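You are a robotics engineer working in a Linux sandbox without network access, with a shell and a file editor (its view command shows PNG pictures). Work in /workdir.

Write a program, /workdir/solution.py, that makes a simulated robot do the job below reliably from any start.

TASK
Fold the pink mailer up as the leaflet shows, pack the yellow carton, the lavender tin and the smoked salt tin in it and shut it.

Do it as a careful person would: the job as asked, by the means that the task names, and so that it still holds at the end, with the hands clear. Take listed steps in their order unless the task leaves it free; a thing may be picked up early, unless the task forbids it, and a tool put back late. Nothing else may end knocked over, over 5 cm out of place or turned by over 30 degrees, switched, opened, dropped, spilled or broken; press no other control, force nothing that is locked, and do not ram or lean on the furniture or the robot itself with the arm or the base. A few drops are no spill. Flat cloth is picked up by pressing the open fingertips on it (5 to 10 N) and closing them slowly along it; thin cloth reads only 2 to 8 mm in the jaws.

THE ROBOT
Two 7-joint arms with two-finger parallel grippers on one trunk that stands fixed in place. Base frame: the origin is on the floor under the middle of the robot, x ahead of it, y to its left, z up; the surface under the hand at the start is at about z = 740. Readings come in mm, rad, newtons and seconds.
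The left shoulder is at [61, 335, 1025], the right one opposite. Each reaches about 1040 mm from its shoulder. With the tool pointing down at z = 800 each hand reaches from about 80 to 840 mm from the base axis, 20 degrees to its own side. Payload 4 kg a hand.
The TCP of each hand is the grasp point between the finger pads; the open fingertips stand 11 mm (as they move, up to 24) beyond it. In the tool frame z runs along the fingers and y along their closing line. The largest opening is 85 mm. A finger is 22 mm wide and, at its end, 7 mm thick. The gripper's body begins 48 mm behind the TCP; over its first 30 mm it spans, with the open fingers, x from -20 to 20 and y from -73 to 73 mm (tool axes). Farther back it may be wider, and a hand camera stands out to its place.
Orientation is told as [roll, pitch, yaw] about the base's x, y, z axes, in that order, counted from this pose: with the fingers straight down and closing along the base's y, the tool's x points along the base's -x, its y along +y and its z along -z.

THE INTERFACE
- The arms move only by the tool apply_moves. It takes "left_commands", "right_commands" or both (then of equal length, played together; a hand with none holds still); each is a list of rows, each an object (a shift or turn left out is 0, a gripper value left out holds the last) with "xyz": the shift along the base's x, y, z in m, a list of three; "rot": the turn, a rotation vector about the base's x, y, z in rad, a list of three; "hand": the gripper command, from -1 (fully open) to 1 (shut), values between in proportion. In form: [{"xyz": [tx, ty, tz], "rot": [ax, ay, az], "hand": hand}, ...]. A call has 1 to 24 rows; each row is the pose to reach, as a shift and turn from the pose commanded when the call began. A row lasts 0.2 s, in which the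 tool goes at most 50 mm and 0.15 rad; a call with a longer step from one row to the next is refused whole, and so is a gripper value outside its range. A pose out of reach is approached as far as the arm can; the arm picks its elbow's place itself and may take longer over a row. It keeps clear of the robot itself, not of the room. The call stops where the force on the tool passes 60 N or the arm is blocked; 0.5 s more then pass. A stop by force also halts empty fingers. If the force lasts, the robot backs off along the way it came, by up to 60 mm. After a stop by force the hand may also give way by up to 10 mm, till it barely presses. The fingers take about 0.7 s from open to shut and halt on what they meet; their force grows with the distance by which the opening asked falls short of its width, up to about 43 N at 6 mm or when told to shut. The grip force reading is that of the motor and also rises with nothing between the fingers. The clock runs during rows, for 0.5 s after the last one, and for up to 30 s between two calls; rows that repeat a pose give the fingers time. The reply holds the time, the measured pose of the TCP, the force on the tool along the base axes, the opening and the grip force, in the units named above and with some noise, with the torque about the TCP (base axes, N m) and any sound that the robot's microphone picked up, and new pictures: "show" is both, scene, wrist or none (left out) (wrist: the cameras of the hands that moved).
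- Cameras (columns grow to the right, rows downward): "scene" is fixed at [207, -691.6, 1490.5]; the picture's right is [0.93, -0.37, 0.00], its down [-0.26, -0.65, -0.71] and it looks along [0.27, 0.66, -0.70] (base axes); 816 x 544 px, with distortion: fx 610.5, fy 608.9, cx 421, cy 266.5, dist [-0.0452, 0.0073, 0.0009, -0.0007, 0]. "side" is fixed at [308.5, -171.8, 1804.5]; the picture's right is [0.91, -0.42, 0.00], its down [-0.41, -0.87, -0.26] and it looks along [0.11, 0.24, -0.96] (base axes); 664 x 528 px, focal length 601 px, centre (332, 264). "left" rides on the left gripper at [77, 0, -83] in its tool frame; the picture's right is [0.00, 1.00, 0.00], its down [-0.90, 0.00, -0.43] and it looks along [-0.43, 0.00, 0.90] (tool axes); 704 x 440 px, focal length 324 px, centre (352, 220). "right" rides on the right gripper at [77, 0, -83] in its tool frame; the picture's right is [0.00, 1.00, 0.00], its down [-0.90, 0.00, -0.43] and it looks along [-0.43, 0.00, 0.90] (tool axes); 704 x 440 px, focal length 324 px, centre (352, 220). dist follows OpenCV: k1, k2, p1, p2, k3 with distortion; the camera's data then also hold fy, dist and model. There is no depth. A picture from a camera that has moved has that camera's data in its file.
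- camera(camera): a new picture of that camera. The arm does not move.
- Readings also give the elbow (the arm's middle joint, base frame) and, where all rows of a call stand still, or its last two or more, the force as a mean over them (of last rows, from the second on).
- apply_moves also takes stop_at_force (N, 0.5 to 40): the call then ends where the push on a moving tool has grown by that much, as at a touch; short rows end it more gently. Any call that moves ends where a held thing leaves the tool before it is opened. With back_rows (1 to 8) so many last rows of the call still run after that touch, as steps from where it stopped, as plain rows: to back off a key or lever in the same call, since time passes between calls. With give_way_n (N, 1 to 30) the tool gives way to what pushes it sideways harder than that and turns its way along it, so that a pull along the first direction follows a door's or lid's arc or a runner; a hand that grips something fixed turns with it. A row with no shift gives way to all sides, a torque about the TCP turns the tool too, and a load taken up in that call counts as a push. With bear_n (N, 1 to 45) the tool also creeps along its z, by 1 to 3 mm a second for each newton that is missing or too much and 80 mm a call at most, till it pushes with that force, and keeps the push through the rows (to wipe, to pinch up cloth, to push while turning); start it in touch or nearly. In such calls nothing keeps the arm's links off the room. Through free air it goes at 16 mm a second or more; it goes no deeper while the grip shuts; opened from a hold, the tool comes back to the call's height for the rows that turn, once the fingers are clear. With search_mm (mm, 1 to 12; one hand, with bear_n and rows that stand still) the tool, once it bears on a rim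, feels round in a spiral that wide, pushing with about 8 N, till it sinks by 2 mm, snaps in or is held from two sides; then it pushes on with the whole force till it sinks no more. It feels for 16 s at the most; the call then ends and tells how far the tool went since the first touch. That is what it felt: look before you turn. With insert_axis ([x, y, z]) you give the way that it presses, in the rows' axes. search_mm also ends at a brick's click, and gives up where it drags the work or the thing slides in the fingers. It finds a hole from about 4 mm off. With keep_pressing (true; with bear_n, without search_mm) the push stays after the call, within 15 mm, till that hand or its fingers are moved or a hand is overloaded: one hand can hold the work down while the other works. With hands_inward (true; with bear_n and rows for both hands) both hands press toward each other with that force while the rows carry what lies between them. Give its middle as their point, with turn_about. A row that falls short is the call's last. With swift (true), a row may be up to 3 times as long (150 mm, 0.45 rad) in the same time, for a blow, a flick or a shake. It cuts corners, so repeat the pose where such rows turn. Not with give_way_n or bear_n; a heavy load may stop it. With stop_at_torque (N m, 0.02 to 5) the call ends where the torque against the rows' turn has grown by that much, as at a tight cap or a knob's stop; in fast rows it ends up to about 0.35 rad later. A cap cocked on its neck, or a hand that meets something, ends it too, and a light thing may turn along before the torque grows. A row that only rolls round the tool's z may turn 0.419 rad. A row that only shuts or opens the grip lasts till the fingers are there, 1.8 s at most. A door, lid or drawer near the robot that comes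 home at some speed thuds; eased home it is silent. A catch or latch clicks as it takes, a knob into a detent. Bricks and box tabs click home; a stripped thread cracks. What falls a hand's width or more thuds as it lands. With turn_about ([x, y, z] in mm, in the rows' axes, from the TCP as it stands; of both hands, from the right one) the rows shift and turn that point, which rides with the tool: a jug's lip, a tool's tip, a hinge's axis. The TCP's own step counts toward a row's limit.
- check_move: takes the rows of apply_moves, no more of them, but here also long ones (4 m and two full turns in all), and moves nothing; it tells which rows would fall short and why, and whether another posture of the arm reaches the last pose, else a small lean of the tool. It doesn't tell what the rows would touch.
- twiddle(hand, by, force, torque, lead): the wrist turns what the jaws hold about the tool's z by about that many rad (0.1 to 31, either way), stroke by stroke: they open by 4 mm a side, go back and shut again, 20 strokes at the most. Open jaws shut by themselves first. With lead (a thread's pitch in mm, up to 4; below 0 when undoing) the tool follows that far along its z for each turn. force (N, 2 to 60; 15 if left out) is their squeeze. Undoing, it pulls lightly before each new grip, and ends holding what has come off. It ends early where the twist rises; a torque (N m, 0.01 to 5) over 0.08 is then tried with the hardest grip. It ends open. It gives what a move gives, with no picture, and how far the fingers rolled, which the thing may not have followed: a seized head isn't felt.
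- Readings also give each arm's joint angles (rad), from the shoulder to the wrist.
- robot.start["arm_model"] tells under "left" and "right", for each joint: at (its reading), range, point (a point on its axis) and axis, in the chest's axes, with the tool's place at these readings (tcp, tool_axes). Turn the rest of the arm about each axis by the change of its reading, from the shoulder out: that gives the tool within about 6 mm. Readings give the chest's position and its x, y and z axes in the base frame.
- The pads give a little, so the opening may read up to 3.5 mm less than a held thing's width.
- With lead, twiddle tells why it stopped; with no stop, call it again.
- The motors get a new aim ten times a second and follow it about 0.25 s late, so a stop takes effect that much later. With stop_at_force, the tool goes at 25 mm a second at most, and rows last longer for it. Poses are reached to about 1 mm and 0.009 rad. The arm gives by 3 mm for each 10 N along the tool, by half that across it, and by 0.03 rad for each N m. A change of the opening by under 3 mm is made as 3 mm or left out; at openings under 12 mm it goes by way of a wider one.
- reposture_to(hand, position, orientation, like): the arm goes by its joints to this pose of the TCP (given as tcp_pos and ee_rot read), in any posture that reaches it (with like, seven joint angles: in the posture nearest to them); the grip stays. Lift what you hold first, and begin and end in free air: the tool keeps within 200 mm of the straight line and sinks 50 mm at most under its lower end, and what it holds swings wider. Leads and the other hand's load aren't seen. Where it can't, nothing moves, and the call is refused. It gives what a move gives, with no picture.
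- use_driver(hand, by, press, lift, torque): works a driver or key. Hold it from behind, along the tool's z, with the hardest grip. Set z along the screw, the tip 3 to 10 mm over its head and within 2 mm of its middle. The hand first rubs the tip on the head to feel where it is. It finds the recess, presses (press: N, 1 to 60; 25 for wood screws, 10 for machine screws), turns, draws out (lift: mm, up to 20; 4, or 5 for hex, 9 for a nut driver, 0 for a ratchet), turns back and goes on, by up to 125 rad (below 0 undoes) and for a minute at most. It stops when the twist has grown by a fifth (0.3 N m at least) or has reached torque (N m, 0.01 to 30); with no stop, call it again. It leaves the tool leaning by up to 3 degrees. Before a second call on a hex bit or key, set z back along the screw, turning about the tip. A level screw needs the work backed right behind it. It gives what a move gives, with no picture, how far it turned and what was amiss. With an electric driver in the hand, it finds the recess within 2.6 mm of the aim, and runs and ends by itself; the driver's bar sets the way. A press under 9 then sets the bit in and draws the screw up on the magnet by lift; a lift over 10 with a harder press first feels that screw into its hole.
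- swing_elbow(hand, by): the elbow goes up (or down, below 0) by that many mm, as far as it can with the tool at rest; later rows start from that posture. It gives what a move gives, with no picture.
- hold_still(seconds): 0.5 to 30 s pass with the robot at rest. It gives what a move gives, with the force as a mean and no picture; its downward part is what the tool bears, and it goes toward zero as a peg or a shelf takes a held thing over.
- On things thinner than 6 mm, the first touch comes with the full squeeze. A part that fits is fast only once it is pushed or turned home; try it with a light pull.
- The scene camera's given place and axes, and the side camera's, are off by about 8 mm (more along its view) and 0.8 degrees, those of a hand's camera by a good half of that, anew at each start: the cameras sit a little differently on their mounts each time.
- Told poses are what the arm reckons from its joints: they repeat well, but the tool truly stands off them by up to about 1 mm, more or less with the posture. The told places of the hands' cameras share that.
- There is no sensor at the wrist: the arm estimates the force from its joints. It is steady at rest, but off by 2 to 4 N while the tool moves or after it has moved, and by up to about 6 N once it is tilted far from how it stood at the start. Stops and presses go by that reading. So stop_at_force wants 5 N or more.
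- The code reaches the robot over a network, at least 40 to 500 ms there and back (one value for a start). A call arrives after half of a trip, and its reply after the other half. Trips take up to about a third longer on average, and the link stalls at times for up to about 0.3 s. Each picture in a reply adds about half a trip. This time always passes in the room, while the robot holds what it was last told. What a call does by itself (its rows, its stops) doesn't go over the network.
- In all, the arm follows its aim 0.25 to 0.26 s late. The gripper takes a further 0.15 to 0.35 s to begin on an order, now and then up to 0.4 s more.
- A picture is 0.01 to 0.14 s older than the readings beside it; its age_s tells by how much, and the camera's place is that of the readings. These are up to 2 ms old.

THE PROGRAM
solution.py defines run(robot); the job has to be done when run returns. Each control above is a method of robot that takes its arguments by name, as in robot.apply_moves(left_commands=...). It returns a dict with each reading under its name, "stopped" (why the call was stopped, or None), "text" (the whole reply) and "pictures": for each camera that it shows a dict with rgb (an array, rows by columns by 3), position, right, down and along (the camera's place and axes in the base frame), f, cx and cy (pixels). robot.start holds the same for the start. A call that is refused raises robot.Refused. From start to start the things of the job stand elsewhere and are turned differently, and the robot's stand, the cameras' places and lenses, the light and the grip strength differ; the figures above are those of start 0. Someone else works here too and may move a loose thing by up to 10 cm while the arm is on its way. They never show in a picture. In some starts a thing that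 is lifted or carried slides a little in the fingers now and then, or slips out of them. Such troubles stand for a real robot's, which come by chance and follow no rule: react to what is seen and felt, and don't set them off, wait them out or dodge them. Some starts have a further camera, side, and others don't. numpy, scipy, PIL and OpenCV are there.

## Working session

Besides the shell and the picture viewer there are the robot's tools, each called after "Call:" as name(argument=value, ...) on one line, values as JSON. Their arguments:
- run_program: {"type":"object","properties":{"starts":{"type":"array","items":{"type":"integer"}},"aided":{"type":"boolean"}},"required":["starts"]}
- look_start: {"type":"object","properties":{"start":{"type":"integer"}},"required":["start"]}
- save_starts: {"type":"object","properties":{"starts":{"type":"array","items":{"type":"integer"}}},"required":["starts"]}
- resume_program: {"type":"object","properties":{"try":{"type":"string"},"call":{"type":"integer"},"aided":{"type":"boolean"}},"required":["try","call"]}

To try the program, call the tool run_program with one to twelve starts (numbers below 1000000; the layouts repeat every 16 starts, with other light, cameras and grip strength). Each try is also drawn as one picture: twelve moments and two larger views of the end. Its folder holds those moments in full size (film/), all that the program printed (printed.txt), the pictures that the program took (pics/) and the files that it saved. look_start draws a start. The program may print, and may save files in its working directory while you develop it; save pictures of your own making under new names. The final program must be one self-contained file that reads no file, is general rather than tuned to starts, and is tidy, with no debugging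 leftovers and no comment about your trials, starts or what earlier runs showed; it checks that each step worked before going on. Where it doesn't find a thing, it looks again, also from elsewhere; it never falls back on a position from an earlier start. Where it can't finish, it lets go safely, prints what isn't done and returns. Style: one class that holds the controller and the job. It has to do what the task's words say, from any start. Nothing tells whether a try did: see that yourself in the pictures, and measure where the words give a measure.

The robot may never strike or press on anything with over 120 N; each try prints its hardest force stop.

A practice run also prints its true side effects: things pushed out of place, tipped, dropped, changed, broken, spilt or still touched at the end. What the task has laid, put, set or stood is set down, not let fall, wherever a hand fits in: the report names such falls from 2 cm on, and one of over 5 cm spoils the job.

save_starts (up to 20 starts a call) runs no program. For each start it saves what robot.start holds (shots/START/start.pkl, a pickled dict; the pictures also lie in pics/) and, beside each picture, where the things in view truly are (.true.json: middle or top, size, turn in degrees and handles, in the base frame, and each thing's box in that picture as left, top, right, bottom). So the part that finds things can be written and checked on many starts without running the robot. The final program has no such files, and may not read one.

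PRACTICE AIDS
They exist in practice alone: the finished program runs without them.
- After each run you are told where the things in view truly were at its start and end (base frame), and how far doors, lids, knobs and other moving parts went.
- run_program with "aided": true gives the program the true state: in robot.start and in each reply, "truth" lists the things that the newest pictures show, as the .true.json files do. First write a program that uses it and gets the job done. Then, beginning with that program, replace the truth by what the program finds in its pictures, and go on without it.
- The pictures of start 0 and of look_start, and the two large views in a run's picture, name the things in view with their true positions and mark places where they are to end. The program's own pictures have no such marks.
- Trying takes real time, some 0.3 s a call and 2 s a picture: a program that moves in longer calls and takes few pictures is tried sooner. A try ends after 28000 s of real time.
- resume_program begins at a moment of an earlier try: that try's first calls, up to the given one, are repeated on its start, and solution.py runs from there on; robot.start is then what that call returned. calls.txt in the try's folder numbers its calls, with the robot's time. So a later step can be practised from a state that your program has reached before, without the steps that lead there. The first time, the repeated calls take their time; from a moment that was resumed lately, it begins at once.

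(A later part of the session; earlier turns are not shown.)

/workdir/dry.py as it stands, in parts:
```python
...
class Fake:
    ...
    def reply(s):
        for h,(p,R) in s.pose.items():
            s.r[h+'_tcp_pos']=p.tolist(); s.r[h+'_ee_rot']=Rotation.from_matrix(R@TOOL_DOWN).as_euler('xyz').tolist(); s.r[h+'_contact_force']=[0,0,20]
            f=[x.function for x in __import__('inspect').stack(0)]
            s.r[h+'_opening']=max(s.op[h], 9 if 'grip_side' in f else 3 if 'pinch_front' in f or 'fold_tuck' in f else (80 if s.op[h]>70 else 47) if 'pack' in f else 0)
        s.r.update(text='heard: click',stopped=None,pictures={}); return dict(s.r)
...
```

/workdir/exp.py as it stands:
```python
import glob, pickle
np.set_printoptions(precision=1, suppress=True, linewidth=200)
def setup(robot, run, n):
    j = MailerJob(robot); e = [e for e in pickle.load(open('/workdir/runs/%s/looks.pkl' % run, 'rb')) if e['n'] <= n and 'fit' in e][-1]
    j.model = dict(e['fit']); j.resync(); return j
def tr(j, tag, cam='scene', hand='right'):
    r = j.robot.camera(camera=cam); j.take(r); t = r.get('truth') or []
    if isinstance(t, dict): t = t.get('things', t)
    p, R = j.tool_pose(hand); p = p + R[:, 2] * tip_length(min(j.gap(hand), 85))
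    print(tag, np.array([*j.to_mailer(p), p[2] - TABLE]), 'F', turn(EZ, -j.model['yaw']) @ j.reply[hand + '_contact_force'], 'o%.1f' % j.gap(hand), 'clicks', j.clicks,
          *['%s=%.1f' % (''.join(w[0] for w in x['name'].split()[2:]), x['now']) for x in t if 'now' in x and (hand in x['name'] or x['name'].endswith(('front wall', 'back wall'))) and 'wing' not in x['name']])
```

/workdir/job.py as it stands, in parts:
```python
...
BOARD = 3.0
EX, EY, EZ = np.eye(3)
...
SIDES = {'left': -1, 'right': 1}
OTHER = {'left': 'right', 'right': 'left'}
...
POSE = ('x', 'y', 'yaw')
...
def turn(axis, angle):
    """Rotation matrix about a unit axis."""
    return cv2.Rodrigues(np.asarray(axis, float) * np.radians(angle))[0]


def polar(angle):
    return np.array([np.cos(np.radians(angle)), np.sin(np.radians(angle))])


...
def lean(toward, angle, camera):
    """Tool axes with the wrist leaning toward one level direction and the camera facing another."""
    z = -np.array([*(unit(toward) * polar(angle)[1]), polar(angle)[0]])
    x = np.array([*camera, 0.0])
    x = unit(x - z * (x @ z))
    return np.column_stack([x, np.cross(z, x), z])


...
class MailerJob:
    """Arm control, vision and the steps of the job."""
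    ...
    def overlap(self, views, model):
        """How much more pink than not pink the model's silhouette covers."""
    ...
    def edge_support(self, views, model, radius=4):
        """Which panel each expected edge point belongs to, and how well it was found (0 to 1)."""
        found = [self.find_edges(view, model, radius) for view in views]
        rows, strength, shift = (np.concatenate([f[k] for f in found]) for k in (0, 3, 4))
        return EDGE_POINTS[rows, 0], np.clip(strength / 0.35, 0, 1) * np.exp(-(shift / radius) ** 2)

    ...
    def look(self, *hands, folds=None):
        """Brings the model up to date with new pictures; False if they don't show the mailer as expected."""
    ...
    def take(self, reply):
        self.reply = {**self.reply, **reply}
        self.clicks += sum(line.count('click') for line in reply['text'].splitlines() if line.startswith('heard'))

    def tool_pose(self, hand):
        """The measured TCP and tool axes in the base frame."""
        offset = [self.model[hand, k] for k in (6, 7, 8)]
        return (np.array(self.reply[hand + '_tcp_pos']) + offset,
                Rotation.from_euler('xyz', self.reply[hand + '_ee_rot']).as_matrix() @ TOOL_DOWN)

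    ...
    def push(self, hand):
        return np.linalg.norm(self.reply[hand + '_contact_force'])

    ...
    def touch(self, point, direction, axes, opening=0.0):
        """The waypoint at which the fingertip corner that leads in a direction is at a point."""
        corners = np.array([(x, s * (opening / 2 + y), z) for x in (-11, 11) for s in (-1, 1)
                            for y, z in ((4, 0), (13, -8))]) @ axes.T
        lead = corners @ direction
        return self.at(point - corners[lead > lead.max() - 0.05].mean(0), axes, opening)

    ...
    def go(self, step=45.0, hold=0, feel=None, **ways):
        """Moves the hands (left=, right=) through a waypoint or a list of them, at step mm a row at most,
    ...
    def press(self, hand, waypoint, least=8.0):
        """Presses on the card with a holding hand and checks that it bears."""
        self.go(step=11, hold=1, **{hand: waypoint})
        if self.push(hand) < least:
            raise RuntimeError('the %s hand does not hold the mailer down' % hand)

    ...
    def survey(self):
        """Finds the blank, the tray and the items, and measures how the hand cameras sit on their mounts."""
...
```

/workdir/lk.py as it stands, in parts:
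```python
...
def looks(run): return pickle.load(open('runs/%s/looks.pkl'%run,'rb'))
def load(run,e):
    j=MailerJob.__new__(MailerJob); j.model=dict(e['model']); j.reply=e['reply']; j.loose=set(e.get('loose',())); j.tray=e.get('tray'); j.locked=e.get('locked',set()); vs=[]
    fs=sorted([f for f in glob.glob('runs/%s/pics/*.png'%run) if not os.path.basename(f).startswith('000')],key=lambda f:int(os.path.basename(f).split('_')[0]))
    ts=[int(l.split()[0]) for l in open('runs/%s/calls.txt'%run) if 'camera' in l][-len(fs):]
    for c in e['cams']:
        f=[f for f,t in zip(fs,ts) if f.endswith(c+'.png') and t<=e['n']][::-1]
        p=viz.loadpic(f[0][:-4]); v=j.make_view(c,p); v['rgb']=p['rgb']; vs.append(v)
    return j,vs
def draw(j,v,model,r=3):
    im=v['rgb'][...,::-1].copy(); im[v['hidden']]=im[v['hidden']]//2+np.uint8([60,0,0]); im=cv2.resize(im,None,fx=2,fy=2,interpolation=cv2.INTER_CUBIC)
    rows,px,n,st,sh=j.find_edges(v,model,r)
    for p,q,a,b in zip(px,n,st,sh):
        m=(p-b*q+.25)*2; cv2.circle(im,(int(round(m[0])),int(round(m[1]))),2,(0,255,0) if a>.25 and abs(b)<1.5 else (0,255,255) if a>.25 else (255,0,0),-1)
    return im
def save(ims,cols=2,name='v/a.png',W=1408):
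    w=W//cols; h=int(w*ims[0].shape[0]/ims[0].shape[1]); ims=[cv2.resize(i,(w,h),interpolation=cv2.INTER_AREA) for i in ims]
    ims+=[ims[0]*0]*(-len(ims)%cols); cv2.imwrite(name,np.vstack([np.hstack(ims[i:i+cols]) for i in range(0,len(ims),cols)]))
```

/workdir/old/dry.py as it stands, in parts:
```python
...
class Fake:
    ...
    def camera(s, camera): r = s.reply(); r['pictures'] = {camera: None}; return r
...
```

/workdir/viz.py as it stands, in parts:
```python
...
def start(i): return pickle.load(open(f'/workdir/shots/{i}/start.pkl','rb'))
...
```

```bash
cd /workdir && sed -n 9,30p runs/061_start113/log.txt | cut -c1-150; for f in runs/059_start10[0127] runs/061_start1{15,19,21}; do awk '/===== raising the front/{f=1;n=0} f{n++} f&&n>1&&n<11{print} n>=11{exit}' $f/log.txt | grep " go" | sed -n '2p;4,7p' | cut -c1-130; echo; done
```

```text
[15 25s]   go L [ 0.6 32.4  3.5] F[-4.5 -1.9 24.7] o0.0 R [  25.9 -133.1   11.3] F[-0.   0.9  0. ] o0.0
[16 26s]   go L [ 0.6 32.3  3.3] F[-3.5  2.  33.7] o0.0 R [  26.2 -132.8    0.8] F[-0.7  0.7  4.2] o0.0
[17 27s]   go L [ 0.7 32.3  3.3] F[-3.2  2.4 33.2] o0.0 R [  26.3 -126.4    1.3] F[  0.9 -15.    9.6] o0.0
[18 28s] STOP stopped in row 2 (left hand): the force on the tool passed its limit at 60 N (the readings are from after the 
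[18 28s]   go L [ 2.1 33.7  5.7] F[1.7 1.  9.2] o5.7 R [  27.8 -124.9    1.3] F[0.8 2.3 2.3] o0.0
[19 32s]   go L [-35.1  35.1 237.1] F[1.5 1.  1.3] o22.1 R [  27.5 -125.     1.3] F[-0.1  1.8  1.9] o0.0
[20 36s]   go L [-35.1  35.1 237.1] F[1.  0.7 1.6] o22.1 R [  41.5 -123.6  236.9] F[-1.5  1.1 -0.3] o16.1
[21 39s]   go L [-150.8   -3.2  250. ] F[ 0.2 -1.   1.7] o30.7 R [148.  -26.8 249.8] F[0.1 1.1 0.6] o30.4
[22 40s]   go L [-150.6   -3.6  150. ] F[-1.3  0.9  0.7] o30.7 R [148.5 -26.7 149.4] F[0.  1.7 0.4] o30.4
[24 40s] LOOK lr sup 0.85 cpu 0.4 x=451 y=102 yaw=-84 front=36(1)
[25 46s]   go L [-1.4 32.9 41.3] F[-0.9  1.6  2. ] o0.0 R [  25.6 -133.1  111.1] F[-1.3  2.1  0.3] o0.0
[26 48s]   go L [-1.5 33.6  3.3] F[-3.9 -2.7 25.1] o0.0 R [  25.6 -133.4  111.5] F[-1.3  1.9  0.3] o0.0
[27 48s] LOOK r sup 0.66 cpu 0.0 x=451 y=109(103) yaw=-84 front=29(1)
[27 48s] LOOK r sup 0.80 cpu 0.1 x=451 y=103 yaw=-84 front=1
[28 49s]   go L [-0.7 32.9  3.3] F[-3.7 -2.6 25. ] o0.0 R [  26.5 -134.3   12.3] F[ 0.6  0.8 -0.6] o0.0
[29 50s]   go L [-0.8 32.9  3.2] F[-4.2  0.7 32.6] o0.0 R [  25.6 -133.7    1.2] F[ 0.2 -0.2  2.8] o0.0
[30 52s]   go L [-0.8 33.   3.2] F[-4.   0.9 32.5] o0.0 R [  26.2 -126.6    1.2] F[  1.6 -14.4   7.4] o0.0
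[31 55s]   go L [-0.7 33.9  3.3] F[-3.9  1.7 32.3] o0.0 R [  25.7 -123.8    2. ] F[-0.3  0.3 -0.5] o0.0
[32 59s]   go L [-0.6 33.9  3.3] F[-3.7  1.9 31.8] o0.0 R [ 25.1 -38.9  35.8] F[-1.7 -3.   0. ] o0.0
[33 61s]   go L [-0.6 33.9  3.3] F[-3.6  2.  31.9] o0.0 R [ 25.8 -87.5  49.6] F[ 0.1  1.1 -0.5] o0.0
[34 62s]   go L [ -2.1  33.2 112.4] F[0.1 0.6 1.8] o0.0 R [  25.8 -105.   131.5] F[-1.3  0.3 -0.3] o0.0
[35 65s]   go L [-151.1    0.3  149.4] F[0.7 0.3 1.7] o29.6 R [147.4 -29.8 150.8] F[-1.6  1.8  0.2] o29.9
[13 27s]   go L [-4.6 29.1  3.5] F[-4.   1.2 28.9] o0.0 R [  25.3 -133.   111. ] F[ 2.4 -1.5 -1.2] o0.0
[16 31s]   go L [-5.4 28.9  3.4] F[-5.   2.  36.1] o0.0 R [  24.5 -133.6   12. ] F[ 2.8 -2.5 -0.6] o0.0
[17 32s]   go L [-5.4 28.8  3.4] F[-8.6  8.6 37.7] o0.0 R [  24.8 -133.4    0.5] F[ 3.  -2.1  1.3] o0.0
[18 34s]   go L [-5.3 28.7  3.4] F[-8.5  8.7 37.3] o0.0 R [  25.5 -126.     0.6] F[  3.9 -20.7   9.2] o0.0
[19 38s]   go L [-4.6 28.9  3.5] F[-6.5  9.2 37. ] o0.0 R [  25.4 -123.8    1.8] F[ 2.2 -4.  -0.2] o0.0

[13 26s]   go L [-2.3 30.8  3.6] F[-5.5 -1.  23.5] o0.0 R [  26.4 -133.   111.1] F[-0.1  3.6  1.5] o0.0
[16 29s]   go L [-3.3 31.1  3.4] F[-7.8 -1.2 34.8] o0.0 R [  26.7 -133.1   11.7] F[-2.4  2.3  0.1] o0.0
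[17 30s]   go L [-3.2 31.1  3.4] F[-9.3  5.4 35.1] o0.0 R [  25.7 -132.9    1. ] F[-3.3  1.   2.7] o0.0
[18 31s]   go L [-3.1 31.1  3.4] F[-8.9  5.6 34.4] o0.0 R [  26.6 -126.5    1.4] F[  1.4 -17.4  11.8] o0.0
[19 36s]   go L [-2.5 31.7  3.3] F[-7.8  6.1 34.4] o0.0 R [  27.1 -123.9    2.4] F[ 0.3 -0.4 -0.7] o0.0

[13 23s]   go L [-1.4 32.1  3.1] F[-2.  -2.6 25.6] o0.0 R [  26.  -133.3  110.5] F[ 0.5 -0.3 -0.5] o0.0
[16 26s]   go L [-1.3 32.6  2.9] F[-3.6 -3.8 34.6] o0.0 R [  26.3 -133.9   11.1] F[ 0.7 -0.6 -0.7] o0.0
[17 27s]   go L [-1.2 32.6  3. ] F[-2.4  3.1 33.3] o0.0 R [  26.5 -133.7    1.2] F[ 0.1 -1.5  2.9] o0.0
[18 28s]   go L [-1.2 32.6  3. ] F[-2.2  3.4 32.9] o0.0 R [  26.1 -126.1    1.2] F[  3.1 -14.6   8.7] o0.0
[19 33s]   go L [-1.1 33.5  3.1] F[-1.8  3.7 33.2] o0.0 R [  26.3 -123.2    1.4] F[ 0.2 -3.5 -0.3] o0.0

[13 23s]   go L [-1.3 33.2  4. ] F[-2.9 -5.5 26.7] o0.0 R [  26.6 -132.7  110.7] F[-0.5  0.3  1.2] o0.0
[16 26s]   go L [-1.1 32.9  3.8] F[-3.8 -6.7 34.4] o0.0 R [  26.4 -132.3   11.2] F[-0.9  0.8  0. ] o0.0
[17 27s]   go L [-1.2 32.9  3.8] F[-2.   0.6 32.7] o0.0 R [  25.9 -132.5    1.5] F[ 1.2 -0.4  3.7] o0.0
[18 29s]   go L [-1.2 32.9  4. ] F[-2.2  0.7 32.4] o0.0 R [  25.7 -125.8    1.4] F[  1.9 -11.9   6.9] o0.0
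[19 33s]   go L [-1.1 33.5  3.9] F[-1.2  1.2 32.4] o0.0 R [  26.9 -123.6    1.7] F[-0.  -1.1  2.3] o0.0

[13 28s]   go L [-0.8 32.5  3.7] F[-3.8 -3.5 28.7] o0.0 R [  26.1 -133.6  110.8] F[ 0.4 -0.2 -0.4] o0.0
[16 32s]   go L [-0.2 32.5  3.6] F[-2.7  1.  34. ] o0.0 R [  25.7 -133.3    1.6] F[ 2.  -0.2  5.3] o0.0
[17 34s]   go L [-0.2 32.6  3.6] F[-2.9  1.4 34. ] o0.0 R [  26.  -126.     1.5] F[  1.9 -15.2  10.1] o0.0
[18 38s]   go L [-0.  33.8  3.4] F[-2.6  1.8 33.4] o0.0 R [  26.4 -123.4    1.5] F[ 0.2 -3.4  3.2] o0.0
[19 42s]   go L [-0.  34.   3.4] F[-2.7  2.  33.3] o0.0 R [ 26.1 -36.8  34.3] F[ 0.2 -4.2  2.8] o0.0

[13 24s]   go L [-1.7 33.2  3.8] F[-3.2 -5.7 20.1] o0.0 R [  26.1 -133.   110.6] F[-0.8 -0.5  0.2] o0.0
[16 26s]   go L [-0.9 32.8  3.6] F[-4.3 -2.5 32.8] o0.0 R [  26.4 -132.6    1.2] F[ 0.7 -0.1  3.3] o0.0
[17 28s]   go L [-0.9 32.9  3.6] F[-4.4 -2.1 32.6] o0.0 R [  25.2 -126.7    1.5] F[  3.4 -15.5   7.7] o0.0
[18 31s]   go L [-0.6 34.8  3.6] F[-2.6  0.5 32.8] o0.0 R [  26.2 -123.7    1.4] F[ 1.5 -1.9  1.1] o0.0
[19 35s]   go L [-0.5 34.9  3.6] F[-2.4  0.7 32.8] o0.0 R [ 25.4 -38.4  34.1] F[-0.1 -6.4  0. ] o0.0

[13 27s]   go L [-1.6 33.1  3.3] F[-3.3 -3.4 31.6] o0.0 R [  26.4 -133.3  111.1] F[-0.4 -1.5  3.8] o0.0
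[16 29s]   go L [ 0.4 32.9  3.2] F[ 1.6  4.3 33. ] o0.0 R [  26.2 -133.2   -0.1] F[ 0.6 -1.4  4.3] o0.0
[17 30s]   go L [ 0.4 32.9  3.3] F[ 1.7  4.4 32.8] o0.0 R [  26.4 -126.8    0.6] F[ -0.1 -14.7   1.7] o0.0
[18 34s]   go L [ 0.4 33.3  3.3] F[ 1.9  4.4 33. ] o0.0 R [  26.2 -124.3    1.9] F[-0.4 -3.4  0.2] o0.0
[19 38s]   go L [ 0.4 33.3  3.3] F[ 2.   4.5 32.9] o0.0 R [ 26.2 -37.9  35.9] F[-0.8 -6.6  0.5] o0.0
```

```bash
cd /workdir && cat lk.py; ls runs/061_start113/pics | head -30
```

```text
"""offline replay of logged looks: L=looks(run); j,views=load(run,entry)"""
import numpy as np,cv2,glob,pickle,viz,os,time
ns={}; exec(open('job.py').read(),ns); globals().update(ns)
np.set_printoptions(precision=1,suppress=True,linewidth=200)
def looks(run): return pickle.load(open('runs/%s/looks.pkl'%run,'rb'))
def load(run,e):
    j=MailerJob.__new__(MailerJob); j.model=dict(e['model']); j.reply=e['reply']; j.loose=set(e.get('loose',())); j.tray=e.get('tray'); j.locked=e.get('locked',set()); vs=[]
    fs=sorted([f for f in glob.glob('runs/%s/pics/*.png'%run) if not os.path.basename(f).startswith('000')],key=lambda f:int(os.path.basename(f).split('_')[0]))
    ts=[int(l.split()[0]) for l in open('runs/%s/calls.txt'%run) if 'camera' in l][-len(fs):]
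    for c in e['cams']:
        f=[f for f,t in zip(fs,ts) if f.endswith(c+'.png') and t<=e['n']][::-1]
        p=viz.loadpic(f[0][:-4]); v=j.make_view(c,p); v['rgb']=p['rgb']; vs.append(v)
    return j,vs
def draw(j,v,model,r=3):
    im=v['rgb'][...,::-1].copy(); im[v['hidden']]=im[v['hidden']]//2+np.uint8([60,0,0]); im=cv2.resize(im,None,fx=2,fy=2,interpolation=cv2.INTER_CUBIC)
    rows,px,n,st,sh=j.find_edges(v,model,r)
    for p,q,a,b in zip(px,n,st,sh):
        m=(p-b*q+.25)*2; cv2.circle(im,(int(round(m[0])),int(round(m[1]))),2,(0,255,0) if a>.25 and abs(b)<1.5 else (0,255,255) if a>.25 else (255,0,0),-1)
    return im
def save(ims,cols=2,name='v/a.png',W=1408):
    w=W//cols; h=int(w*ims[0].shape[0]/ims[0].shape[1]); ims=[cv2.resize(i,(w,h),interpolation=cv2.INTER_AREA) for i in ims]
    ims+=[ims[0]*0]*(-len(ims)%cols); cv2.imwrite(name,np.vstack([np.hstack(ims[i:i+cols]) for i in range(0,len(ims),cols)]))
000_left.json
000_left.png
000_right.json
000_right.png
000_scene.json
000_scene.png
000_side.json
000_side.png
005_left.json
005_left.png
006_right.json
006_right.png
009_left.json
009_left.png
010_right.json
010_right.png
012_left.json
012_left.png
013_right.json
013_right.png
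017_right.json
017_right.png
028_left.json
028_left.png
029_right.json
029_right.png
033_right.json
033_right.png
045_left.json
045_left.png
```

```bash
cd /workdir && cat > t1.py <<'E'
from lk import *
run='061_start113'; e=[e for e in looks(run) if e['n']==24][0]; j,vs=load(run,e)
print({k:round(v,1) for k,v in e['model'].items() if k in POSE+('front',)}, {k:round(v,1) for k,v in e['fit'].items() if k in POSE+('front',)}, {k:v for k,v in e['true'].items() if k in POSE+('front',)}, e['folds'])
save([draw(j,v,e['fit']) for v in vs])
for m in (e['model'],e['fit']):
  for a in range(0,100,7):
    t={**m,'front':a}; print(a, '%.0f %.0f'%((j.edge_support(vs,t,6)[1]-.45).sum(), j.overlap(vs,t)/40), end=' | ')
  print()
E
python3 t1.py
```

```text
{'x': np.float64(447.3), 'y': np.float64(102.3), 'yaw': np.float64(-85.5), 'front': 0.0} {'x': np.float64(450.9), 'y': np.float64(102.4), 'yaw': np.float64(-84.2), 'front': np.float64(35.8)} {'x': 450.0, 'y': 103.0, 'yaw': -84.0, 'front': 1.2} {'front': (0, 97)}
0 12 313 | 7 -6 311 | 14 -1 310 | 21 -11 310 | 28 -8 310 | 35 12 311 | 42 44 313 | 49 23 316 | 56 -2 314 | 63 -8 310 | 70 -9 304 | 77 -10 297 | 84 -11 290 | 91 -14 282 | 98 -14 275 | 
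0 141 321 | 7 138 319 | 14 131 318 | 21 140 318 | 28 149 318 | 35 161 320 | 42 145 321 | 49 107 319 | 56 100 316 | 63 97 311 | 70 96 305 | 77 96 298 | 84 94 291 | 91 92 283 | 98 64 276 | 
```

View /workdir/v/a.png

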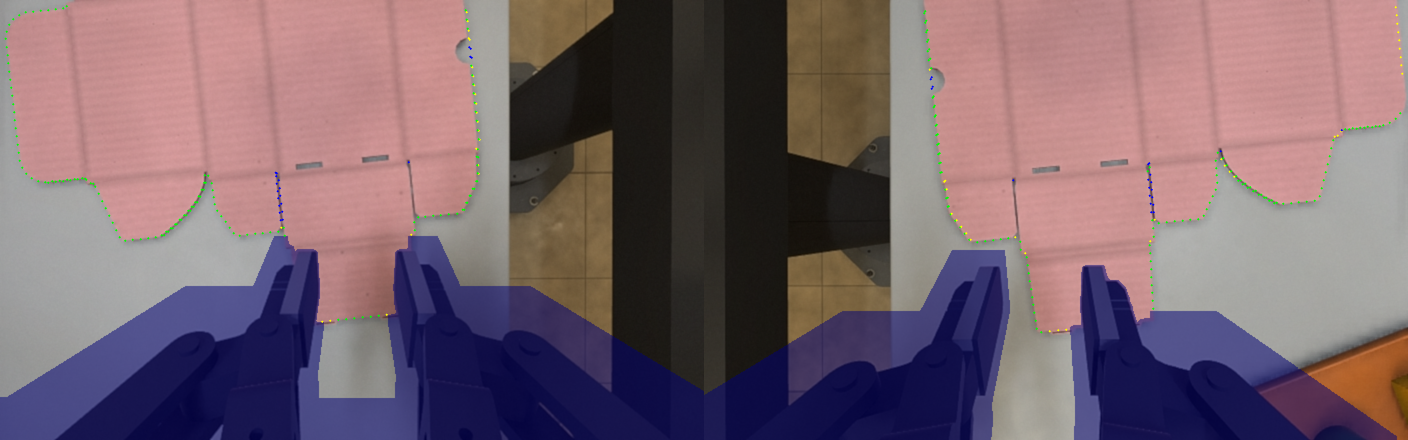

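```bash
cd /workdir && cat > e.py <<'E'
def run(robot):
    j = MailerJob(robot); j.survey()
    pusher = 'right' if j.model['yaw'] > -115 else 'left'; holder, s = OTHER[pusher], SIDES[pusher]
    V = [(5, 50, 36, -1), (5, 53, 36, -1), (8, 53, 36, 0), (5, 53, 27, 0), (0, 54, 36, 0)]
    V = V[int(robot.start['left_tcp_pos'][0]) % 5:] + V[:int(robot.start['left_tcp_pos'][0]) % 5]
    res = {}
    for pre, r, force, z0 in V * 3:
        holding = turn(EZ, -j.model['yaw']) @ lean((0, s), 30, (-1, 0))
        hold = lambda y, z: j.touch((-5 * s, y, z), -EZ, holding)
        finger = lambda out, z: j.touch((30 * s, -65 - out, z), -EZ, lean((s, 0), 12, (0, 1)))
        def F(h): return np.round(turn(EZ, -j.model['yaw']) @ j.reply[h + '_contact_force']).astype(int).tolist()
        out = ''; stage = 0
        try:
            j.go(**{holder: [j.aim[holder], hold(33, 40)], pusher: [finger(68, 110)]})
            j.press(holder, hold(33, BOARD - 12)); low = BOARD - 12 * np.clip(force / j.push(holder), 1, 1.7); stage = 1
            j.look(pusher); m0 = dict(j.model)
            j.go(step=30, **{pusher: finger(68, 11)})
            j.go(step=6, **{holder: hold(33 - pre, low), pusher: finger(68, z0)}); stage = 2; p0 = j.tool_pose(holder)[0]
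            j.go(step=6, hold=1, **{pusher: finger(r, z0)}); out += 'P%d ' % -F(pusher)[1]; stage = 3
            j.go(step=15, hold=1, **{pusher: [finger(*(r * polar(a))) for a in (5, 10, 15)]}); stage = 4
            out += 'd%.1f ' % np.linalg.norm(j.tool_pose(holder)[0] - p0)
            j.take(robot.camera(camera=pusher)); t = j.reply['truth']; t = t.get('things', t) if isinstance(t, dict) else t
            out += 'w%s' % ''.join('%.0f' % x['now'] for x in t if x['name'].endswith('front wall'))
            j.go(step=15, **{pusher: [finger(*(r * polar(a))) for a in (8, 3)] + [finger(66, 5)]})
        except RuntimeError as e: out += ' STOP%d' % stage
        j.go(**{holder: hold(33, 40), pusher: finger(68, 110)}); j.look(pusher)
        res.setdefault((pre, r, force, z0), []).append(out)
    for k in sorted(res): print(k, ' | '.join(res[k]))
E
cat job.py exp.py e.py > solution.py
```

```text
(no output)
```

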